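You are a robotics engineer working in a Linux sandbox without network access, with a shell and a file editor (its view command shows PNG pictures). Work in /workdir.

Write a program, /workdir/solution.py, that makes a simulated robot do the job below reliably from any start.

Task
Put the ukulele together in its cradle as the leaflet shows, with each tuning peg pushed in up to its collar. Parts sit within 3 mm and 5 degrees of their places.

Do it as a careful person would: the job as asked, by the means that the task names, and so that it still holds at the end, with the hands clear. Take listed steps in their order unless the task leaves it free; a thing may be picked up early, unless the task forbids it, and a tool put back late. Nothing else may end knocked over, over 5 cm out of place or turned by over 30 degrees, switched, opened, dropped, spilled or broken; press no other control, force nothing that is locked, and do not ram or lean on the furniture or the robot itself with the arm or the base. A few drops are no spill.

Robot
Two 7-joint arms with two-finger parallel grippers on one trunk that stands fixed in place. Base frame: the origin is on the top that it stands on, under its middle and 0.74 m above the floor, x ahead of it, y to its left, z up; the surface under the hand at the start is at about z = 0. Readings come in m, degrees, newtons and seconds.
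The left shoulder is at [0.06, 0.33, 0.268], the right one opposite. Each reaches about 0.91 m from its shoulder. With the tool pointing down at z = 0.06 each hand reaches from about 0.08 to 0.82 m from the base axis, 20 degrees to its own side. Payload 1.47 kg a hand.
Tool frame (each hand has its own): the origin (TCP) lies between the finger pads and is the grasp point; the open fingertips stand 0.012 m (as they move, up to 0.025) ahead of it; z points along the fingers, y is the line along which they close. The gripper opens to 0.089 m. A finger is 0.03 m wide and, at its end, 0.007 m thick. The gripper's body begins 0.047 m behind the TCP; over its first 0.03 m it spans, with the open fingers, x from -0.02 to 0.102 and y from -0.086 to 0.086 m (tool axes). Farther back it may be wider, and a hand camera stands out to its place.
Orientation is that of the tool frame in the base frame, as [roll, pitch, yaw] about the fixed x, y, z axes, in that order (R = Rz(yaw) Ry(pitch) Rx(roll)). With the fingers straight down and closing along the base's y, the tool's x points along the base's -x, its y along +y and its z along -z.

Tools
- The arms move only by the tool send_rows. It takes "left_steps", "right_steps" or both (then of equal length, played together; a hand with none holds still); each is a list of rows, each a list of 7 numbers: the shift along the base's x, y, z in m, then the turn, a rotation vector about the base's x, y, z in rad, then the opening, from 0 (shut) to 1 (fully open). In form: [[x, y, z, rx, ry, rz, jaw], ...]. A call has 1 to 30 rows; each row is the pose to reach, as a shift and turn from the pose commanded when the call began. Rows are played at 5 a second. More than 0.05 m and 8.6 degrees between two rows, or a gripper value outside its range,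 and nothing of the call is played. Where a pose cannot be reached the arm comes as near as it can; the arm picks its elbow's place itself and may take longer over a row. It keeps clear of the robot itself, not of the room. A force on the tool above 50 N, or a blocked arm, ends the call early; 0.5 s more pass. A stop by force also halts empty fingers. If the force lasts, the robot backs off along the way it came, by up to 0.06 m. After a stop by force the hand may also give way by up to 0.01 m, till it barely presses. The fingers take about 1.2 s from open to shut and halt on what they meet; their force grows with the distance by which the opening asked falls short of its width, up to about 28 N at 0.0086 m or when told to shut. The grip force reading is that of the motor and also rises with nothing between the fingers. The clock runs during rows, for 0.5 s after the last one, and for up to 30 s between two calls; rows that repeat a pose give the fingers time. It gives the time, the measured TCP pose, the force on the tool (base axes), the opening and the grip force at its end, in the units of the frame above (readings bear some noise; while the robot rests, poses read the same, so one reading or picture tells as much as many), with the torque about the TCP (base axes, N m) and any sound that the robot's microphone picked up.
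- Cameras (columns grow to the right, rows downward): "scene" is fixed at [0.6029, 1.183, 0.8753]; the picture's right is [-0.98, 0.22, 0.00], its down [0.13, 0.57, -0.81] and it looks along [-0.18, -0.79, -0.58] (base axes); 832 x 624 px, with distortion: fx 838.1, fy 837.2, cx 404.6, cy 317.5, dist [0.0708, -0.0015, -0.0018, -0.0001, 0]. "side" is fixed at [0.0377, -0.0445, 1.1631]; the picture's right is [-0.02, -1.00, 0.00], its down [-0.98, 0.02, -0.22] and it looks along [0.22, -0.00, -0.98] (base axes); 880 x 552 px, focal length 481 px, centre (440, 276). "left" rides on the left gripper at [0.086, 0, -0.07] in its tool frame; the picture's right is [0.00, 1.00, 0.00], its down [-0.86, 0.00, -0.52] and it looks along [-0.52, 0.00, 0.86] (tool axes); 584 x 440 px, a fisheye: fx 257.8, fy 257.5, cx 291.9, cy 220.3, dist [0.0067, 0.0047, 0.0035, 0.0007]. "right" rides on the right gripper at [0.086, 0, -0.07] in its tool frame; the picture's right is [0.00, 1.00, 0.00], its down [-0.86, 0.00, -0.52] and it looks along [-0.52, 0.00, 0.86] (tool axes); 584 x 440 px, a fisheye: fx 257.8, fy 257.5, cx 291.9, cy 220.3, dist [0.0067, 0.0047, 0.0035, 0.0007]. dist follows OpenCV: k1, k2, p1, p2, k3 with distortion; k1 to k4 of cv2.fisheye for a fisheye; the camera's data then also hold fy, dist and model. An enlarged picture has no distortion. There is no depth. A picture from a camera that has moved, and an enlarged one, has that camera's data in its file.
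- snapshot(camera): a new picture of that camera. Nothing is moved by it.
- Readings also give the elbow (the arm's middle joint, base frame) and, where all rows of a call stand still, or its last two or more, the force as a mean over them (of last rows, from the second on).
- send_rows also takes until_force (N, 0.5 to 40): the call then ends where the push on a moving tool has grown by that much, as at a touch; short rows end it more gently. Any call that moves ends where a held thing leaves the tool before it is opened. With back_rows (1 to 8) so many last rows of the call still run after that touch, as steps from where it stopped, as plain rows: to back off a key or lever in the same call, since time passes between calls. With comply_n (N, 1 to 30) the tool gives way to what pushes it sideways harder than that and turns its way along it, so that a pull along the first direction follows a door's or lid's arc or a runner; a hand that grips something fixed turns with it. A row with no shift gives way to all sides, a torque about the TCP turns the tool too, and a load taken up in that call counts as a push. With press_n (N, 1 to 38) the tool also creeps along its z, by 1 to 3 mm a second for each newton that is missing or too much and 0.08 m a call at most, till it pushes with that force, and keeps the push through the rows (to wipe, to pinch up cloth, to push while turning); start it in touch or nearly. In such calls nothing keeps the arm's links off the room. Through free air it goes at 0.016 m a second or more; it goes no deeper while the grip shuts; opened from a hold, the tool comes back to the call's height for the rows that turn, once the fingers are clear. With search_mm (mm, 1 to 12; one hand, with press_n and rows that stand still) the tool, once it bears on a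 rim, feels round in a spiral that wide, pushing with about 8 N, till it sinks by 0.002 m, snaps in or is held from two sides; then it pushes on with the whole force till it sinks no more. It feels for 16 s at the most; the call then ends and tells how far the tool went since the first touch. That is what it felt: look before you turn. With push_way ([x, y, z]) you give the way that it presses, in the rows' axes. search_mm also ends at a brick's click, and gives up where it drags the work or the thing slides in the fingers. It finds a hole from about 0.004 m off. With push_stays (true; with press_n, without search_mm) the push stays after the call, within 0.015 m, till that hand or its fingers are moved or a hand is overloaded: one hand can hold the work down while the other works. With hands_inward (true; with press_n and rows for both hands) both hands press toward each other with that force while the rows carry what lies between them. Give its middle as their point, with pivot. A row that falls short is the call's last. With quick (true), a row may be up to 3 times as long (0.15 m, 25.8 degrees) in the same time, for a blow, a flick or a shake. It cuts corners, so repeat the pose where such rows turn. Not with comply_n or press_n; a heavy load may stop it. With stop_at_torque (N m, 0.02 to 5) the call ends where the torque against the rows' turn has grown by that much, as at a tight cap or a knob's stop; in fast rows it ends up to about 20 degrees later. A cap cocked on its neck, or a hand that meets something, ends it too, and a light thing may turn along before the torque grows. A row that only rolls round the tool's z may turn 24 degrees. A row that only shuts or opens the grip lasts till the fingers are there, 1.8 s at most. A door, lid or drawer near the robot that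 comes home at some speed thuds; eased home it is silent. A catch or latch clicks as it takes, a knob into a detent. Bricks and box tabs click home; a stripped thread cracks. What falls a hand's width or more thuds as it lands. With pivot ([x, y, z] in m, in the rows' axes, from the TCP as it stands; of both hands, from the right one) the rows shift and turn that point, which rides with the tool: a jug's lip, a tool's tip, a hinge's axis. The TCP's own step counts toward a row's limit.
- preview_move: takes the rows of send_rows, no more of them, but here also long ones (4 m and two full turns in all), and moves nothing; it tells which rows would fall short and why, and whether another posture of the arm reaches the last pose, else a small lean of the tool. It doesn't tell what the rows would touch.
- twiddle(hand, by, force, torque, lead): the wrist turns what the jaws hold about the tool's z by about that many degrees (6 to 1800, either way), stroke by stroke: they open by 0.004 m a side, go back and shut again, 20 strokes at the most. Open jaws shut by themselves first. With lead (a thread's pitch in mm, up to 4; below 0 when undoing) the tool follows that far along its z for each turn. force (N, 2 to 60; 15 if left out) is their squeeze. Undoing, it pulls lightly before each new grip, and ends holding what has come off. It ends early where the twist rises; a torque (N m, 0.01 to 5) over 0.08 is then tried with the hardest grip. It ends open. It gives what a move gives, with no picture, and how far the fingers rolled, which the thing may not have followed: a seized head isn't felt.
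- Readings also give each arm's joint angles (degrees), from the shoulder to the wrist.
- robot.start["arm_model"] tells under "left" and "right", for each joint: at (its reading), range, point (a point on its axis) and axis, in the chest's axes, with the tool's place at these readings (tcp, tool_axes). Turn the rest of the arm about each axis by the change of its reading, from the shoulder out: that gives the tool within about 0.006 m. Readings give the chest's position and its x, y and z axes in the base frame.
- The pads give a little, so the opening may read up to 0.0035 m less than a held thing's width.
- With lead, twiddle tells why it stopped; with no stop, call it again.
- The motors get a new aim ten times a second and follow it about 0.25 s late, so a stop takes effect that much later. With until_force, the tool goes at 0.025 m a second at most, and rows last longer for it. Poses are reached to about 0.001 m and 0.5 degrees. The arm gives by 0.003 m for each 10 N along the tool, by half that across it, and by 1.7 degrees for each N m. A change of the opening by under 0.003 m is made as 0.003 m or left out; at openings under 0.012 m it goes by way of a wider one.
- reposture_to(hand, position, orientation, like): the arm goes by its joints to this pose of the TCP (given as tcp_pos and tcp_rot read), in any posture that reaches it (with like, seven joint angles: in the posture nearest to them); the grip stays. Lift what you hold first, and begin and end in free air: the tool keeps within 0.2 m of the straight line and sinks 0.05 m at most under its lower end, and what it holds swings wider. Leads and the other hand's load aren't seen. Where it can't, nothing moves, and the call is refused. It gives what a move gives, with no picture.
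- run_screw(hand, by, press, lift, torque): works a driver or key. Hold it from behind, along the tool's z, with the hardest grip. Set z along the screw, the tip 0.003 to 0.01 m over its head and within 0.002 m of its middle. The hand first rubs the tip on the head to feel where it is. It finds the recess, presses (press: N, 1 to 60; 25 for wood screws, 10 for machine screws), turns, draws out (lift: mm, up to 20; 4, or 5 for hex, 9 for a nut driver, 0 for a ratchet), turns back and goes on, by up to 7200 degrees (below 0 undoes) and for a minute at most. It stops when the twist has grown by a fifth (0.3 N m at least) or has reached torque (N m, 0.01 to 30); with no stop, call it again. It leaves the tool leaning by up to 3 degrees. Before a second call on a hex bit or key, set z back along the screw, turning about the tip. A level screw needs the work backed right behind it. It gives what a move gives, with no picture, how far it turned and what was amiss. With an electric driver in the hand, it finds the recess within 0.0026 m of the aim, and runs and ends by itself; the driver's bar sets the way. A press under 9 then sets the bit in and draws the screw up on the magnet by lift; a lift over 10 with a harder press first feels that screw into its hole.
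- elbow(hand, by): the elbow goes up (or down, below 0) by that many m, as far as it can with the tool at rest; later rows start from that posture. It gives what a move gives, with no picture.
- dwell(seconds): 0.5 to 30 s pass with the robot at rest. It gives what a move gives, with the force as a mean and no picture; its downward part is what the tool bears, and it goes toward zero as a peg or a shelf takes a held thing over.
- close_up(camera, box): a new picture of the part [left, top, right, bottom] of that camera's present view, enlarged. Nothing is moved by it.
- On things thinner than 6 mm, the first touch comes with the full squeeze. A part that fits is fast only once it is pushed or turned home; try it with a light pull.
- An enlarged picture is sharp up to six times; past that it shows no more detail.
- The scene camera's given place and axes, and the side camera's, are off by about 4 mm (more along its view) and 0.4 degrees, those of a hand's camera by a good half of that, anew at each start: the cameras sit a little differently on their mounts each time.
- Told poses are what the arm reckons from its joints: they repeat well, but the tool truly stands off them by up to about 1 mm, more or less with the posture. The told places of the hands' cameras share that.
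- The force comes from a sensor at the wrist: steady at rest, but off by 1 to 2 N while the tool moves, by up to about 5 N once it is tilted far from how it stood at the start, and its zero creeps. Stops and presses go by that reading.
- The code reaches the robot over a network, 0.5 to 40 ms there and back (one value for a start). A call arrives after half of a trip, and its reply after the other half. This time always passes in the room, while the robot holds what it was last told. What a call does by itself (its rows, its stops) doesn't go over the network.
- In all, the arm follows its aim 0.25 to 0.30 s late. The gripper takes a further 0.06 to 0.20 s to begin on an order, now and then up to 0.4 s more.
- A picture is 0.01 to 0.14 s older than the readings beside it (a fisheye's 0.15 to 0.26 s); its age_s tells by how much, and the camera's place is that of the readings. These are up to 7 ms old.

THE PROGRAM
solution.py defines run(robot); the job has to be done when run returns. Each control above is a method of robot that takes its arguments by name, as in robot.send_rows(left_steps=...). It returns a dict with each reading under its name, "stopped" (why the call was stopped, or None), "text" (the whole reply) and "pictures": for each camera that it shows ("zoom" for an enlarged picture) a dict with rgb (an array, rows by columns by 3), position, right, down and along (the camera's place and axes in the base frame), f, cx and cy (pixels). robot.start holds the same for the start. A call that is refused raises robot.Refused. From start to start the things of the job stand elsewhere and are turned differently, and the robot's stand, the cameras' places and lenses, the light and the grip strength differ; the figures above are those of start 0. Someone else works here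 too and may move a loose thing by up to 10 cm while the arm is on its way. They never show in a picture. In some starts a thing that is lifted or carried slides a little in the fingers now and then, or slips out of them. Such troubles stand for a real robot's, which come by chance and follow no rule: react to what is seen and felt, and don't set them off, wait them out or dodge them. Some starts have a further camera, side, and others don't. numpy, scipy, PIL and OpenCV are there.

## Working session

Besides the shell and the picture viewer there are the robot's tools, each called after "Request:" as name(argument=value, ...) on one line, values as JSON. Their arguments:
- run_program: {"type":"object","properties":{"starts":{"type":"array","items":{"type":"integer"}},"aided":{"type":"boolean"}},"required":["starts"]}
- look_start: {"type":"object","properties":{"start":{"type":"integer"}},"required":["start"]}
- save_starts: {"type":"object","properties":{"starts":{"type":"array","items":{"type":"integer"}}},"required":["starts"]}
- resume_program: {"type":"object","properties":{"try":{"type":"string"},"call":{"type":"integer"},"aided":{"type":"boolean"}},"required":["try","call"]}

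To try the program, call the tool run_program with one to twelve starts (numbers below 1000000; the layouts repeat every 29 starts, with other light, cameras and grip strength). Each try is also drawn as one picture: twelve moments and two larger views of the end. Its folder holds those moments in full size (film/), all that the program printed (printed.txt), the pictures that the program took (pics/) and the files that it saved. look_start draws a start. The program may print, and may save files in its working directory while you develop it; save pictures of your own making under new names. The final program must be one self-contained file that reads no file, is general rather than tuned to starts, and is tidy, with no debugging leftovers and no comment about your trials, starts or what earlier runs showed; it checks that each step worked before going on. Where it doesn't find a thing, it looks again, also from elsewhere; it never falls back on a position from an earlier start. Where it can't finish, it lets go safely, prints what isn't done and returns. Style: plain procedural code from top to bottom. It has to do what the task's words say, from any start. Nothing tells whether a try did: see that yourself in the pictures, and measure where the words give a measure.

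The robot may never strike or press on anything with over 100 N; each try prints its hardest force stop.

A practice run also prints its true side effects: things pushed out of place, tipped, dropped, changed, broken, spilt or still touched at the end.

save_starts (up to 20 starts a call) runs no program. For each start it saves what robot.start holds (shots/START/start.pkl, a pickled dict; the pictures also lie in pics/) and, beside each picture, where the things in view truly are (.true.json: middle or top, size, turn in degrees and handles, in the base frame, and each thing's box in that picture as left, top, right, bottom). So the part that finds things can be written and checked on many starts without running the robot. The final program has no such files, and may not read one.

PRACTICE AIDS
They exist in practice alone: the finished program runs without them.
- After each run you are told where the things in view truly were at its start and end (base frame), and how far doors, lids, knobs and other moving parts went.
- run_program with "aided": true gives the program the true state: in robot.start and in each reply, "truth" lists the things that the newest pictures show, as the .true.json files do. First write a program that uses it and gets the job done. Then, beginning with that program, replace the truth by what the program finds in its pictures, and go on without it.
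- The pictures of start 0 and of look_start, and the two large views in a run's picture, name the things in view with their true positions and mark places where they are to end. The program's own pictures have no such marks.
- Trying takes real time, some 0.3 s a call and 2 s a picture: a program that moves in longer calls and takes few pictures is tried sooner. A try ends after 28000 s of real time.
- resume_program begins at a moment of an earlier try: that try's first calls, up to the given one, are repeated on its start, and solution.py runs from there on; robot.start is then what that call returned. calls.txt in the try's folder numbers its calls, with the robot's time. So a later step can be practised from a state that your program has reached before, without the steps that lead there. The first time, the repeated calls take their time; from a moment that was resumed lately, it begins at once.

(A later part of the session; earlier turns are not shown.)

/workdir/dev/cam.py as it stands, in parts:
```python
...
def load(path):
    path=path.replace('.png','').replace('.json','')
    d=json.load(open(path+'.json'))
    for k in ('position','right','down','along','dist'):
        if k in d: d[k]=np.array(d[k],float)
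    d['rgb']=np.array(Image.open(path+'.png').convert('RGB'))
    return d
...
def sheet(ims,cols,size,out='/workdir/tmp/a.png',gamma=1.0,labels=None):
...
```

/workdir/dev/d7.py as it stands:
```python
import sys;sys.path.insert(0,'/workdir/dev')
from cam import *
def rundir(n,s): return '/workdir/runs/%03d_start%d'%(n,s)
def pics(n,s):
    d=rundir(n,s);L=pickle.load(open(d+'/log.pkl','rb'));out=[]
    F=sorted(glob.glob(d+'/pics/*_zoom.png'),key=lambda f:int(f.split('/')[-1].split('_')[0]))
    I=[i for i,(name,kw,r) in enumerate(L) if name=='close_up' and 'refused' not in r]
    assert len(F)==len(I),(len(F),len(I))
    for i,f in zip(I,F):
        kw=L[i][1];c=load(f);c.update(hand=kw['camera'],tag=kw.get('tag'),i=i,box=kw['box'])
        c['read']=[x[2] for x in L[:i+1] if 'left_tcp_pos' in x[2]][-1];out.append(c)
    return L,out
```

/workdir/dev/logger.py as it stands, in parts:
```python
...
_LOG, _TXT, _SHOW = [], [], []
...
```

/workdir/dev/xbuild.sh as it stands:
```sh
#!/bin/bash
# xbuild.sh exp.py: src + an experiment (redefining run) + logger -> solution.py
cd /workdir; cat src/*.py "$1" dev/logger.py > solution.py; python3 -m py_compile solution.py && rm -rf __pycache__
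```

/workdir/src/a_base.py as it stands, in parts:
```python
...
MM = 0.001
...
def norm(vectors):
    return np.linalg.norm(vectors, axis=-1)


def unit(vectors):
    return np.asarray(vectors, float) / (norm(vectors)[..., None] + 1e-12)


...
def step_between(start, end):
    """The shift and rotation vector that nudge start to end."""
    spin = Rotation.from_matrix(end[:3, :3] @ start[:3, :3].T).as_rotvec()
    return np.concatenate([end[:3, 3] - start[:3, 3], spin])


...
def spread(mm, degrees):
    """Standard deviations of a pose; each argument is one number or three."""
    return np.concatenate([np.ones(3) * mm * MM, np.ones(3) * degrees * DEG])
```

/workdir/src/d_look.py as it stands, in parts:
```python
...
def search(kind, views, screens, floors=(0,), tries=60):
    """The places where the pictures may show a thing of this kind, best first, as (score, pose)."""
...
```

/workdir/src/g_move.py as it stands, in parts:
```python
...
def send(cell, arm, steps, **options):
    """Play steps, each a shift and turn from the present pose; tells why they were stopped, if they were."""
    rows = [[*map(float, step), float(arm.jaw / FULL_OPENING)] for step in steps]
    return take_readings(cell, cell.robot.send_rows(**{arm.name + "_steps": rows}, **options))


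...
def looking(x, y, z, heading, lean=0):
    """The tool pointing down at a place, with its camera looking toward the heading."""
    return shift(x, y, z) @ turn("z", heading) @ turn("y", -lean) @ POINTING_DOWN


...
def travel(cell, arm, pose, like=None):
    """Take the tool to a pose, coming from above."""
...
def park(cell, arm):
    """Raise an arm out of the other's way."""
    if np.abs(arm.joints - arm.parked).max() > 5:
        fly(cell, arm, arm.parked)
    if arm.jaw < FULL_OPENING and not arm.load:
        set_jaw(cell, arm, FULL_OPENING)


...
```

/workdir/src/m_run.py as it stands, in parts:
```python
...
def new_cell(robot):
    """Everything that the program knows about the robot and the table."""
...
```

```bash
cd /workdir/dev; tail -5 ../runs/014_start29/dbg.txt | cut -c1-200; python3 - <<'E'
from live import *
L=pickle.load(open(rundir(14,29)+'/log.pkl','rb'))
P=[x for x in L if x[0]=='probe'];print(len(P));print(P[0][2]);print(P[1][2]['text']);print(P[-1][2]['text'])
_,I=pics(14,29);sheet([c['rgb'] for c in I],3,560)
E
```

```text
[293] real 116.83 cpu 1.09
216
{'stopped': None, 'text': 'left hand would fall short: row 2 (row 2: the arm would meet the other arm; short by 0.098 m and 0.0 degrees; no clear posture reaches the last pose from here)', 'left hand would fall short': 'row 2 (row 2: the arm would meet the other arm; short by 0.098 m and 0.0 degrees; no clear posture reaches the last pose from here)', 'truth': [{'name': 'spruce brace', 'centre': [0.685, -0.192, 0.008], 'size': [0.01, 0.128, 0.016], 'yaw': -144.0, 'tilt': 0, 'foot_top_z': [0.0, 0.016]}, {'name': 'ukulele neck', 'centre': [0.475, -0.097, 0.03], 'size': [0.306, 0.056, 0.049], 'yaw': -90.0, 'tilt': 0, 'foot_top_z': [0.006, 0.055]}, {'name': 'spruce soundboard', 'centre': [0.273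, 0.451, 0.022], 'size': [0.24, 0.162, 0.019], 'yaw': 96.0, 'tilt': 0, 'foot_top_z': [0.013, 0.032]}, {'name': 'rosette ring', 'centre': [0.186, -0.296, 0.006], 'size': [0.058, 0.058, 0.012], 'yaw': 147.0, 'tilt': 0, 'foot_top_z': [0.0, 0.012]}, {'name': 'ukulele bridge', 'centre': [0.288, -0.179, 0.005], 'size': [0.024, 0.072, 0.009], 'yaw': -45.0, 'tilt': 0, 'foot_top_z': [0.0, 0.009]}, {'name': 'fretboard', 'centre': [0.48, 0.209, 0.017], 'size': [0.202, 0.045, 0.006], 'yaw': -90.0, 'tilt': 0, 'foot_top_z': [0.014, 0.02]}, {'name': 'white saddle', 'centre': [0.095, 0.086, 0.008], 'size': [0.004, 0.039, 0.016], 'yaw': -119.0, 'tilt': 0, 'foot_top_z': [0.0, 0.016]}, {'name': 'black string guide', 'centre': [0.126, -0.068, 0.008], 'size': [0.006, 0.036, 0.016], 'yaw': 131.0, 'tilt': 0, 'foot_top_z': [0.0, 0.016]}, {'name': 'tuning peg', 'centre': [0.317, -0.348, 0.011], 'size': [0.021, 0.012, 0.054], 'yaw': -85.0, 'tilt': 93, 'foot_top_z': [0.004, 0.018]}, {'name': 'tuning peg', 'centre': [0.394, -0.332, 0.02], 'size': [0.021, 0.012, 0.054], 'yaw': -90.0, 'tilt': 90, 'foot_top_z': [0.014, 0.026]}, {'name': 'tuning peg', 'centre': [0.314, -0.389, 0.02], 'size': [0.021, 0.012, 0.054], 'yaw': -87.0, 'tilt': 90, 'foot_top_z': [0.014, 0.026]}, {'name': 'tuning peg', 'centre': [0.394, -0.388, 0.02], 'size': [0.021, 0.012, 0.054], 'yaw': -90.0, 'tilt': 90, 'foot_top_z': [0.014, 0.026]}, {'name': 'ukulele body', 'centre': [0.32, 0.18, 0.034], 'size': [0.24, 0.162, 0.052], 'yaw': -90.0, 'tilt': 0, 'foot_top_z': [0.008, 0.06]}, {'name': 'leaflet', 'centre': [0.617, 0.118, 0.133], 'size': [0.42, 0.193, 0.265], 'yaw': -90.0, 'tilt': 0, 'foot_top_z': [0.0, 0.265]}], 'pictures': {}}
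left hand would fall short: row 2 (row 2: the arm would meet the robot's body; short by 0.039 m and 0.0 degrees; no clear posture reaches the last pose from here)
right hand would fall short: row 2 (row 2: the arm would meet the robot's body; short by 0.061 m and 0.0 degrees; no clear posture reaches the last pose from here)
```

View /workdir/tmp/a.png

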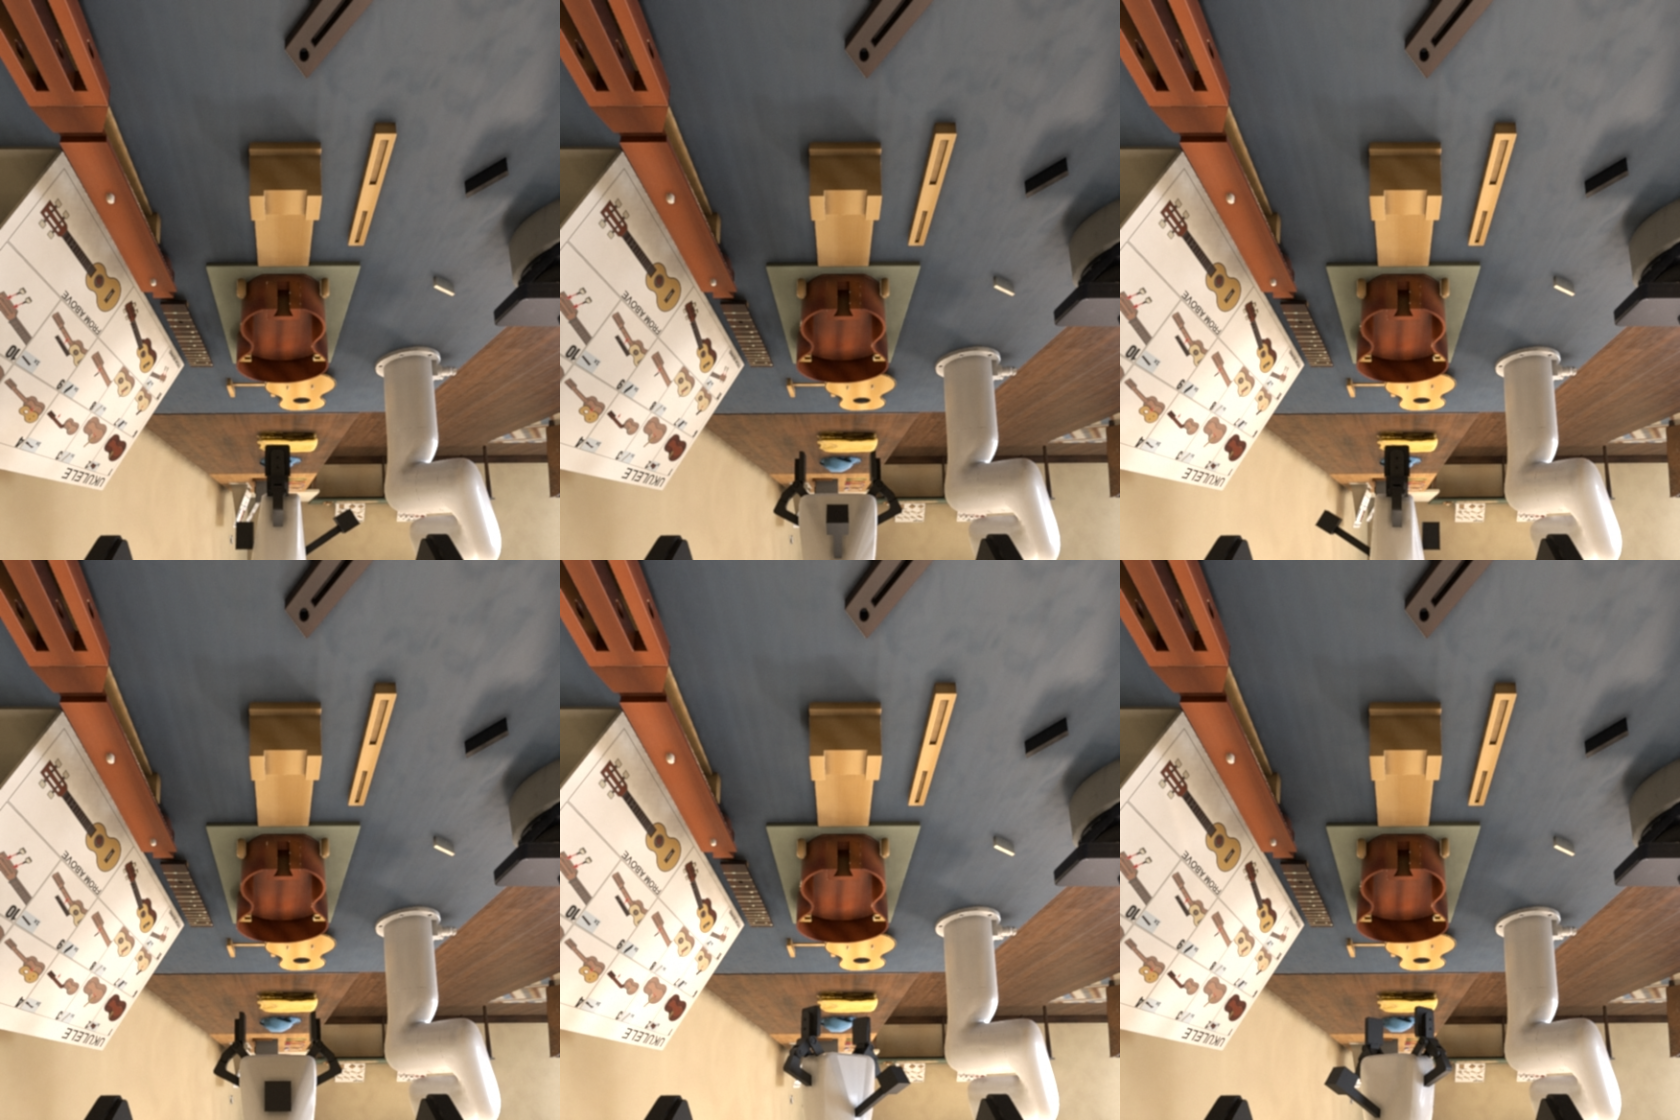

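```bash
cd /workdir/dev; cat > k4.py <<'E'
from live import *
import re
L=pickle.load(open(rundir(14,29)+'/log.pkl','rb'))
P=[x for x in L if x[0]=='probe'];T={}
for n,kw,r in P:
    m=re.search(r'row 2: (.*?); short by ([\d.]+) m',r['text']);e=kw['end'];s=kw['start']
    p=e[:3,3]+unit(s[:3,3]-e[:3,3])*(float(m.group(2)) if m else 0)
    v=p[0] if kw['tag']=='pole' else norm(p[:2]-[.06,-.33])
    T.setdefault((kw['tag'],round(e[1,3],2),e[2,3]),[]).append(f"{v*1e3:.0f}"+('!' if 'row 1' in r['text'] else '')+('' if not m or 'other' in m.group(1) or 'body' in m.group(1) else m.group(1)[-6:]))
for k in sorted(T): print(k[0],k[1],k[2],' '.join(T[k]))
from PIL import Image
F=sorted(glob.glob('/workdir/runs/014_start29/film/*'))
sheet([np.array(Image.open(f).convert('RGB'))[:400,150:650] for f in F[1:9]],4,420)
E
python3 k4.py
```

```text
base -0.28 0.03 152 152 172 154 152 159 152 151 152 151 151 158
base -0.28 0.08 152 154 171 158 168 160 152 152 152 152 152 151
base -0.28 0.14 170 212 197 166 163 163 168 171 172 162 163 164
base -0.28 0.22 182 221 202 171 201 186 163 163 159 171 201 186
own -0.3 0.03 184 207 196ulder) 196 196 185 196 196 196 185 196 196
own -0.3 0.14 155 169 133 143 155 126 129 130 128 143 155 126
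pole -0.06 0.03 69 89 102 84 44 44 69 89 102 84 82 115
pole -0.06 0.08 48 69 77 30 30 30 48 67 77 30 58 97
pole -0.06 0.14 30 44 60 30 30 30 30 42 62 30 42 81
pole -0.06 0.22 30 30 40 30 30 30 30 30 40 30 30 60
pole 0.0 0.03 125 80 106 118 106 81 73 80 106 118 106 81
pole 0.0 0.08 111 48 84 95 85 55 59 55 84 95 84 51
pole 0.0 0.14 96 30 59 78 62 40 44 38 59 80 60 30
pole 0.0 0.22 75 30 38 57 40 30 30 30 38 58 40 30
pole 0.06 0.03 69 115 84 81 102 89 69 42 41 80 102 89
pole 0.06 0.08 48 96 59 30 75 67 48 30 30 30 75 67
pole 0.06 0.14 30 81 44 30 60 42 30 30 30 30 60 42
pole 0.06 0.22 30 60 30 30 40 30 30 30 30 30 40 30
```

View /workdir/tmp/a.png

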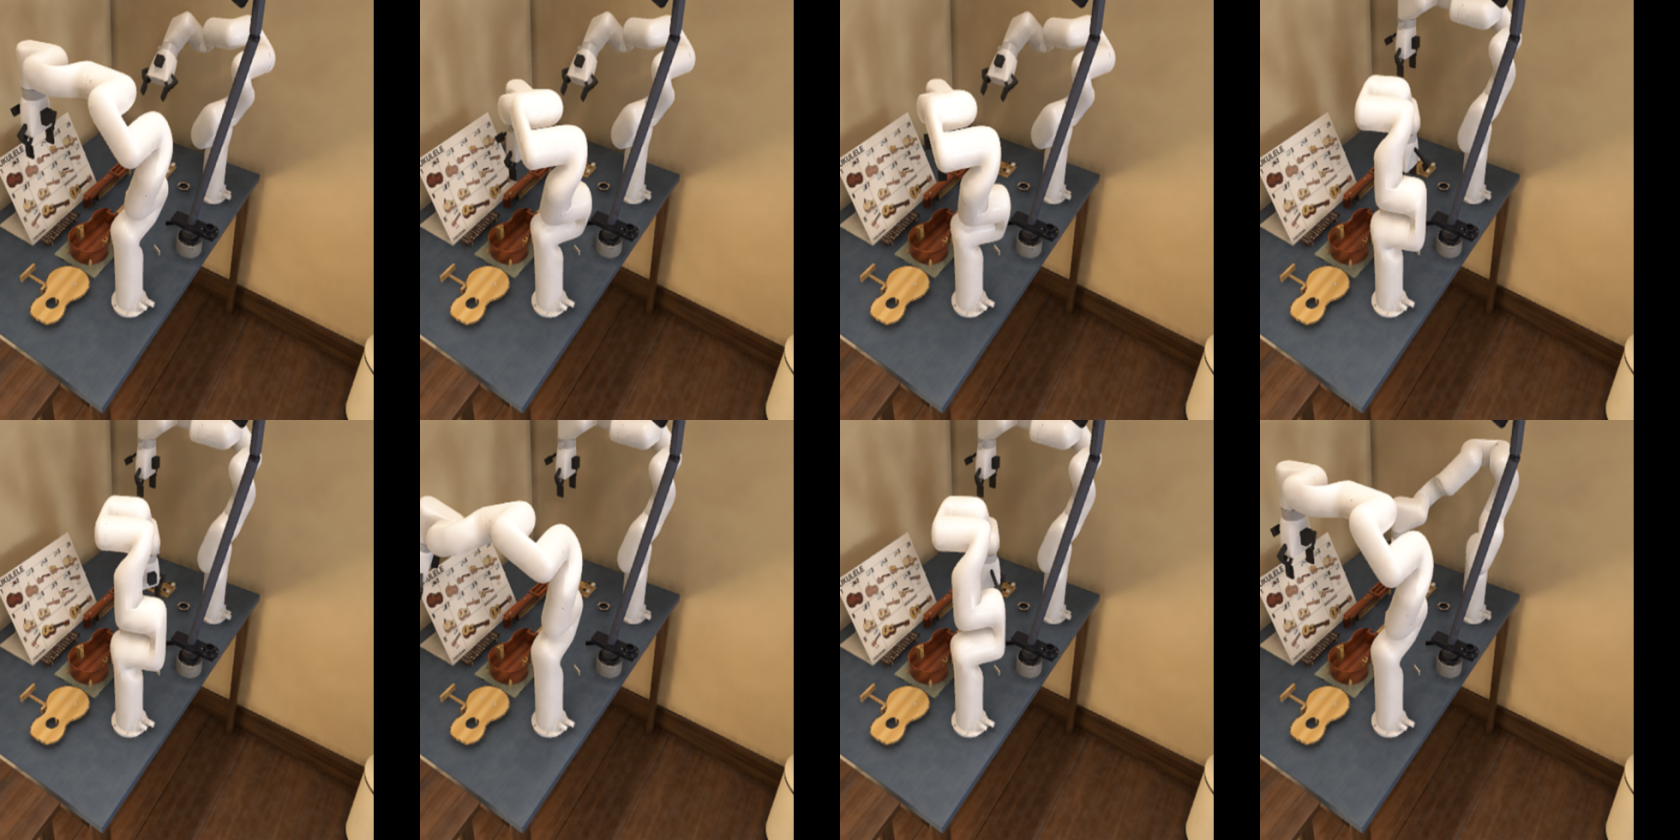

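```bash
cd /workdir && cat > tmp/x3.py <<'E'


def run(robot):
    cell = new_cell(robot); L, R = cell.arms
    park(cell, L); park(cell, R)
    for a, place in ((L, (.32, -.05, .16, 90)), (R, (.29, -.2, .16, 0))):
        travel(cell, a, looking(*place))
        T0 = a.tool; c = np.zeros(6)
        def go(tag, d, n, hold, wig=0):
            nonlocal c
            d = np.r_[np.array(d) * MM, 0, 0, 0]
            rows = np.outer(np.minimum(np.arange(1, n + hold + 1) / n, 1), d)
            k = np.arange(n - 1)
            rows[:n - 1, :2] += wig * MM * np.c_[np.cos(k * 1.3), np.sin(k * 1.3)] * np.linspace(1, 0, n - 1)[:, None]
            send(cell, a, rows); c = c + d
            _LOG.append(('m', dict(tag=tag, hand=a.name), dict(e=(step_between(T0, a.tool) - c) / spread(1, 1))))
        for k in range(4): go('still', (0, 0, 0), 2, 3)
        for k in range(8): go('updown5', (0, 0, 5 * (-1) ** k), 5, 2)
        for k in range(8): go('updown20', (0, 0, 20 * (-1) ** k), 4, 2)
        for k in range(8): go('long hold', (0, 0, 5 * (-1) ** k), 5, 20)
        for k in range(12): go('down1', (0, 0, -1), 2, 1)
        for k in range(12): go('x.2', (.2, 0, 0), 2, 1)
        for k in range(12): go('y.2', (0, .2, 0), 2, 1)
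        for k in range(12): go('x1', (1, 0, 0), 2, 1)
        for k in range(8): go('wig', (0, 0, 5 * (-1) ** k), 20, 2, 1.5)
        park(cell, a)
E
dev/xbuild.sh tmp/x3.py
```

```text
(no output)
```

Request:
run_program(starts=[43], aided=true)

```text
start 43: the program ran to its end; ended at 377 s after 182 calls; force stops 0; side effects: none; picture: runs/015_start43/film.png
truly, at the start (base frame, m): spruce brace middle [0.13, -0.103, 0.008], turned -40.0 degrees; ukulele neck middle [0.475, -0.097, 0.03], turned -90.0 degrees; spruce soundboard middle [0.327, 0.538, 0.017], turned 139.0 degrees; rosette ring middle [0.195, -0.287, 0.006], turned 117.0 degrees; ukulele bridge middle [0.394, -0.187, 0.005], turned -169.0 degrees; fretboard middle [0.48, 0.209, 0.017], turned -90.0 degrees; white saddle middle [0.206, 0.102, 0.012], turned -69.0 degrees; black string guide middle [0.16, 0.019, 0.008], turned 58.0 degrees; tuning peg middle [0.314, -0.332, 0.02], turned -90.0 degrees; tuning peg middle [0.394, -0.332, 0.02], turned -90.0 degrees; tuning peg middle [0.314, -0.388, 0.02], turned -90.0 degrees; tuning peg middle [0.386, -0.372, 0.011], turned -91.0 degrees; leaflet middle [0.65, -0.016, 0.133], turned -94.0 degrees; ukulele body middle [0.32, 0.18, 0.034], turned -90.0 degrees
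truly, at the end (base frame, m): spruce brace middle [0.13, -0.103, 0.008], turned -40.0 degrees; ukulele neck middle [0.475, -0.097, 0.03], turned -90.0 degrees; spruce soundboard middle [0.327, 0.538, 0.017], turned 139.0 degrees; rosette ring middle [0.195, -0.287, 0.006], turned 117.0 degrees; ukulele bridge middle [0.394, -0.187, 0.005], turned -169.0 degrees; fretboard middle [0.48, 0.209, 0.017], turned -90.0 degrees; white saddle middle [0.206, 0.102, 0.012], turned -69.0 degrees; black string guide middle [0.16, 0.019, 0.008], turned 58.0 degrees; tuning peg middle [0.314, -0.332, 0.02], turned -90.0 degrees; tuning peg middle [0.394, -0.332, 0.02], turned -90.0 degrees; tuning peg middle [0.314, -0.388, 0.02], turned -90.0 degrees; tuning peg middle [0.386, -0.372, 0.011], turned -91.0 degrees; ukulele body middle [0.32, 0.18, 0.034], turned -90.0 degrees
```

```bash
cd /workdir/dev; python3 - <<'E'
from live import *
L=pickle.load(open(rundir(15,43)+'/log.pkl','rb'))
for (h,t),g in itertools.groupby([x for x in L if x[0]=='m'],key=lambda x:(x[1]['hand'],x[1]['tag'])):
    e=np.array([x[2]['e'] for x in g]);print(h[0],t,' | '.join(' '.join(f'{v*10:.0f}' for v in e[:,k]).replace('-0','0') for k in (0,1,2,5)))
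E
```

```text
l still 0 -1 0 0 | 0 0 0 0 | 0 0 0 0 | 0 0 0 0
l updown5 -1 2 2 2 1 4 1 3 | -3 -3 -2 -6 -3 -5 -6 -6 | 2 1 -1 4 1 1 4 -4 | 0 0 0 0 0 0 0 0
l updown20 2 6 3 5 -1 2 0 2 | -5 -5 -4 -7 -2 0 -2 -2 | 0 0 -3 -3 -2 4 1 1 | 0 0 0 0 0 0 0 0
l long hold 1 3 0 2 2 3 2 2 | -2 -4 0 -5 -3 -7 -3 -2 | 5 -2 4 -4 1 4 -1 5 | 0 0 0 0 0 0 0 0
l down1 2 2 4 2 1 1 0 2 1 0 0 1 | 1 -2 -2 -1 -1 -1 -1 0 0 0 0 1 | 3 4 2 4 2 0 1 -1 1 -1 -1 -2 | 0 0 0 0 0 0 0 0 0 0 0 0
l x.2 -1 -3 3 0 -2 -4 -6 5 2 0 -2 -4 | 1 1 -2 -2 -2 -2 -2 -4 -4 -4 -3 -4 | -1 -1 -3 -2 -2 -2 -2 -2 -2 -2 -2 -2 | 0 0 0 0 0 0 0 0 0 0 0 0
l y.2 -4 -4 0 -1 -1 -1 -1 3 3 2 2 2 | -6 -8 -1 -4 -6 -8 -10 0 -3 -5 -7 -9 | -2 -2 -2 -2 -2 -2 -2 -1 -1 -1 -1 -1 | 0 0 0 0 0 0 0 0 0 0 0 0
l x1 3 4 5 4 2 2 2 5 6 4 5 4 | 0 0 -6 -6 -10 -8 -9 -3 -5 -6 -9 -1 | -2 -4 -3 -2 -5 3 3 3 2 3 0 1 | 0 0 0 0 0 0 0 0 0 0 0 0
l wig 2 5 4 0 -1 -2 0 -2 | -7 -8 -6 -7 -2 -3 0 -3 | -1 1 -3 -2 -1 -4 -2 0 | 0 0 0 0 0 0 0 0
r still 0 0 0 0 | 0 0 0 0 | 0 0 0 0 | 0 0 0 0
r updown5 -1 1 -3 -2 -4 0 -4 -2 | 7 8 4 9 7 8 7 7 | 5 7 3 7 3 8 0 5 | 0 0 0 0 0 0 0 0
r updown20 -6 -4 -2 -1 -3 -1 -1 -3 | 6 7 4 6 3 8 6 8 | 7 6 10 3 5 7 7 6 | 0 0 0 0 0 0 0 0
r long hold -5 2 -1 2 -2 0 -2 -1 | 5 9 8 7 7 8 8 8 | 2 9 -2 6 1 5 1 5 | 0 0 0 0 0 0 0 0
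r down1 0 2 1 -1 0 -1 0 -1 -1 -3 -3 -2 | 8 8 7 6 7 7 7 7 6 5 5 6 | 3 6 4 2 4 3 2 0 3 2 13 10 | 0 0 0 0 0 0 0 0 0 0 0 0
r x.2 -4 -6 -8 0 -2 -4 -6 -8 -1 -3 -5 -7 | 6 6 6 3 3 3 3 3 2 2 2 2 | 10 10 10 10 8 9 9 9 8 8 8 8 | 0 0 0 0 0 0 0 0 0 0 0 0
r y.2 -4 -4 -4 -4 -4 -4 -3 -3 -3 -3 -3 0 | 12 10 7 6 4 1 7 5 3 1 -1 7 | 8 8 8 8 8 8 8 8 8 8 8 7 | 0 0 0 0 0 0 0 0 0 0 0 0
r x1 1 0 1 1 3 -7 -6 -7 -6 -8 -7 -7 | 5 2 2 8 5 6 3 2 11 6 4 5 | 8 7 7 6 7 8 5 4 5 3 5 3 | 0 0 0 0 0 0 0 0 0 0 0 0
r wig -2 0 -2 -5 0 -2 -6 2 | 11 11 2 10 3 4 2 9 | 6 4 2 10 5 9 9 9 | 0 0 0 0 0 0 0 0
```

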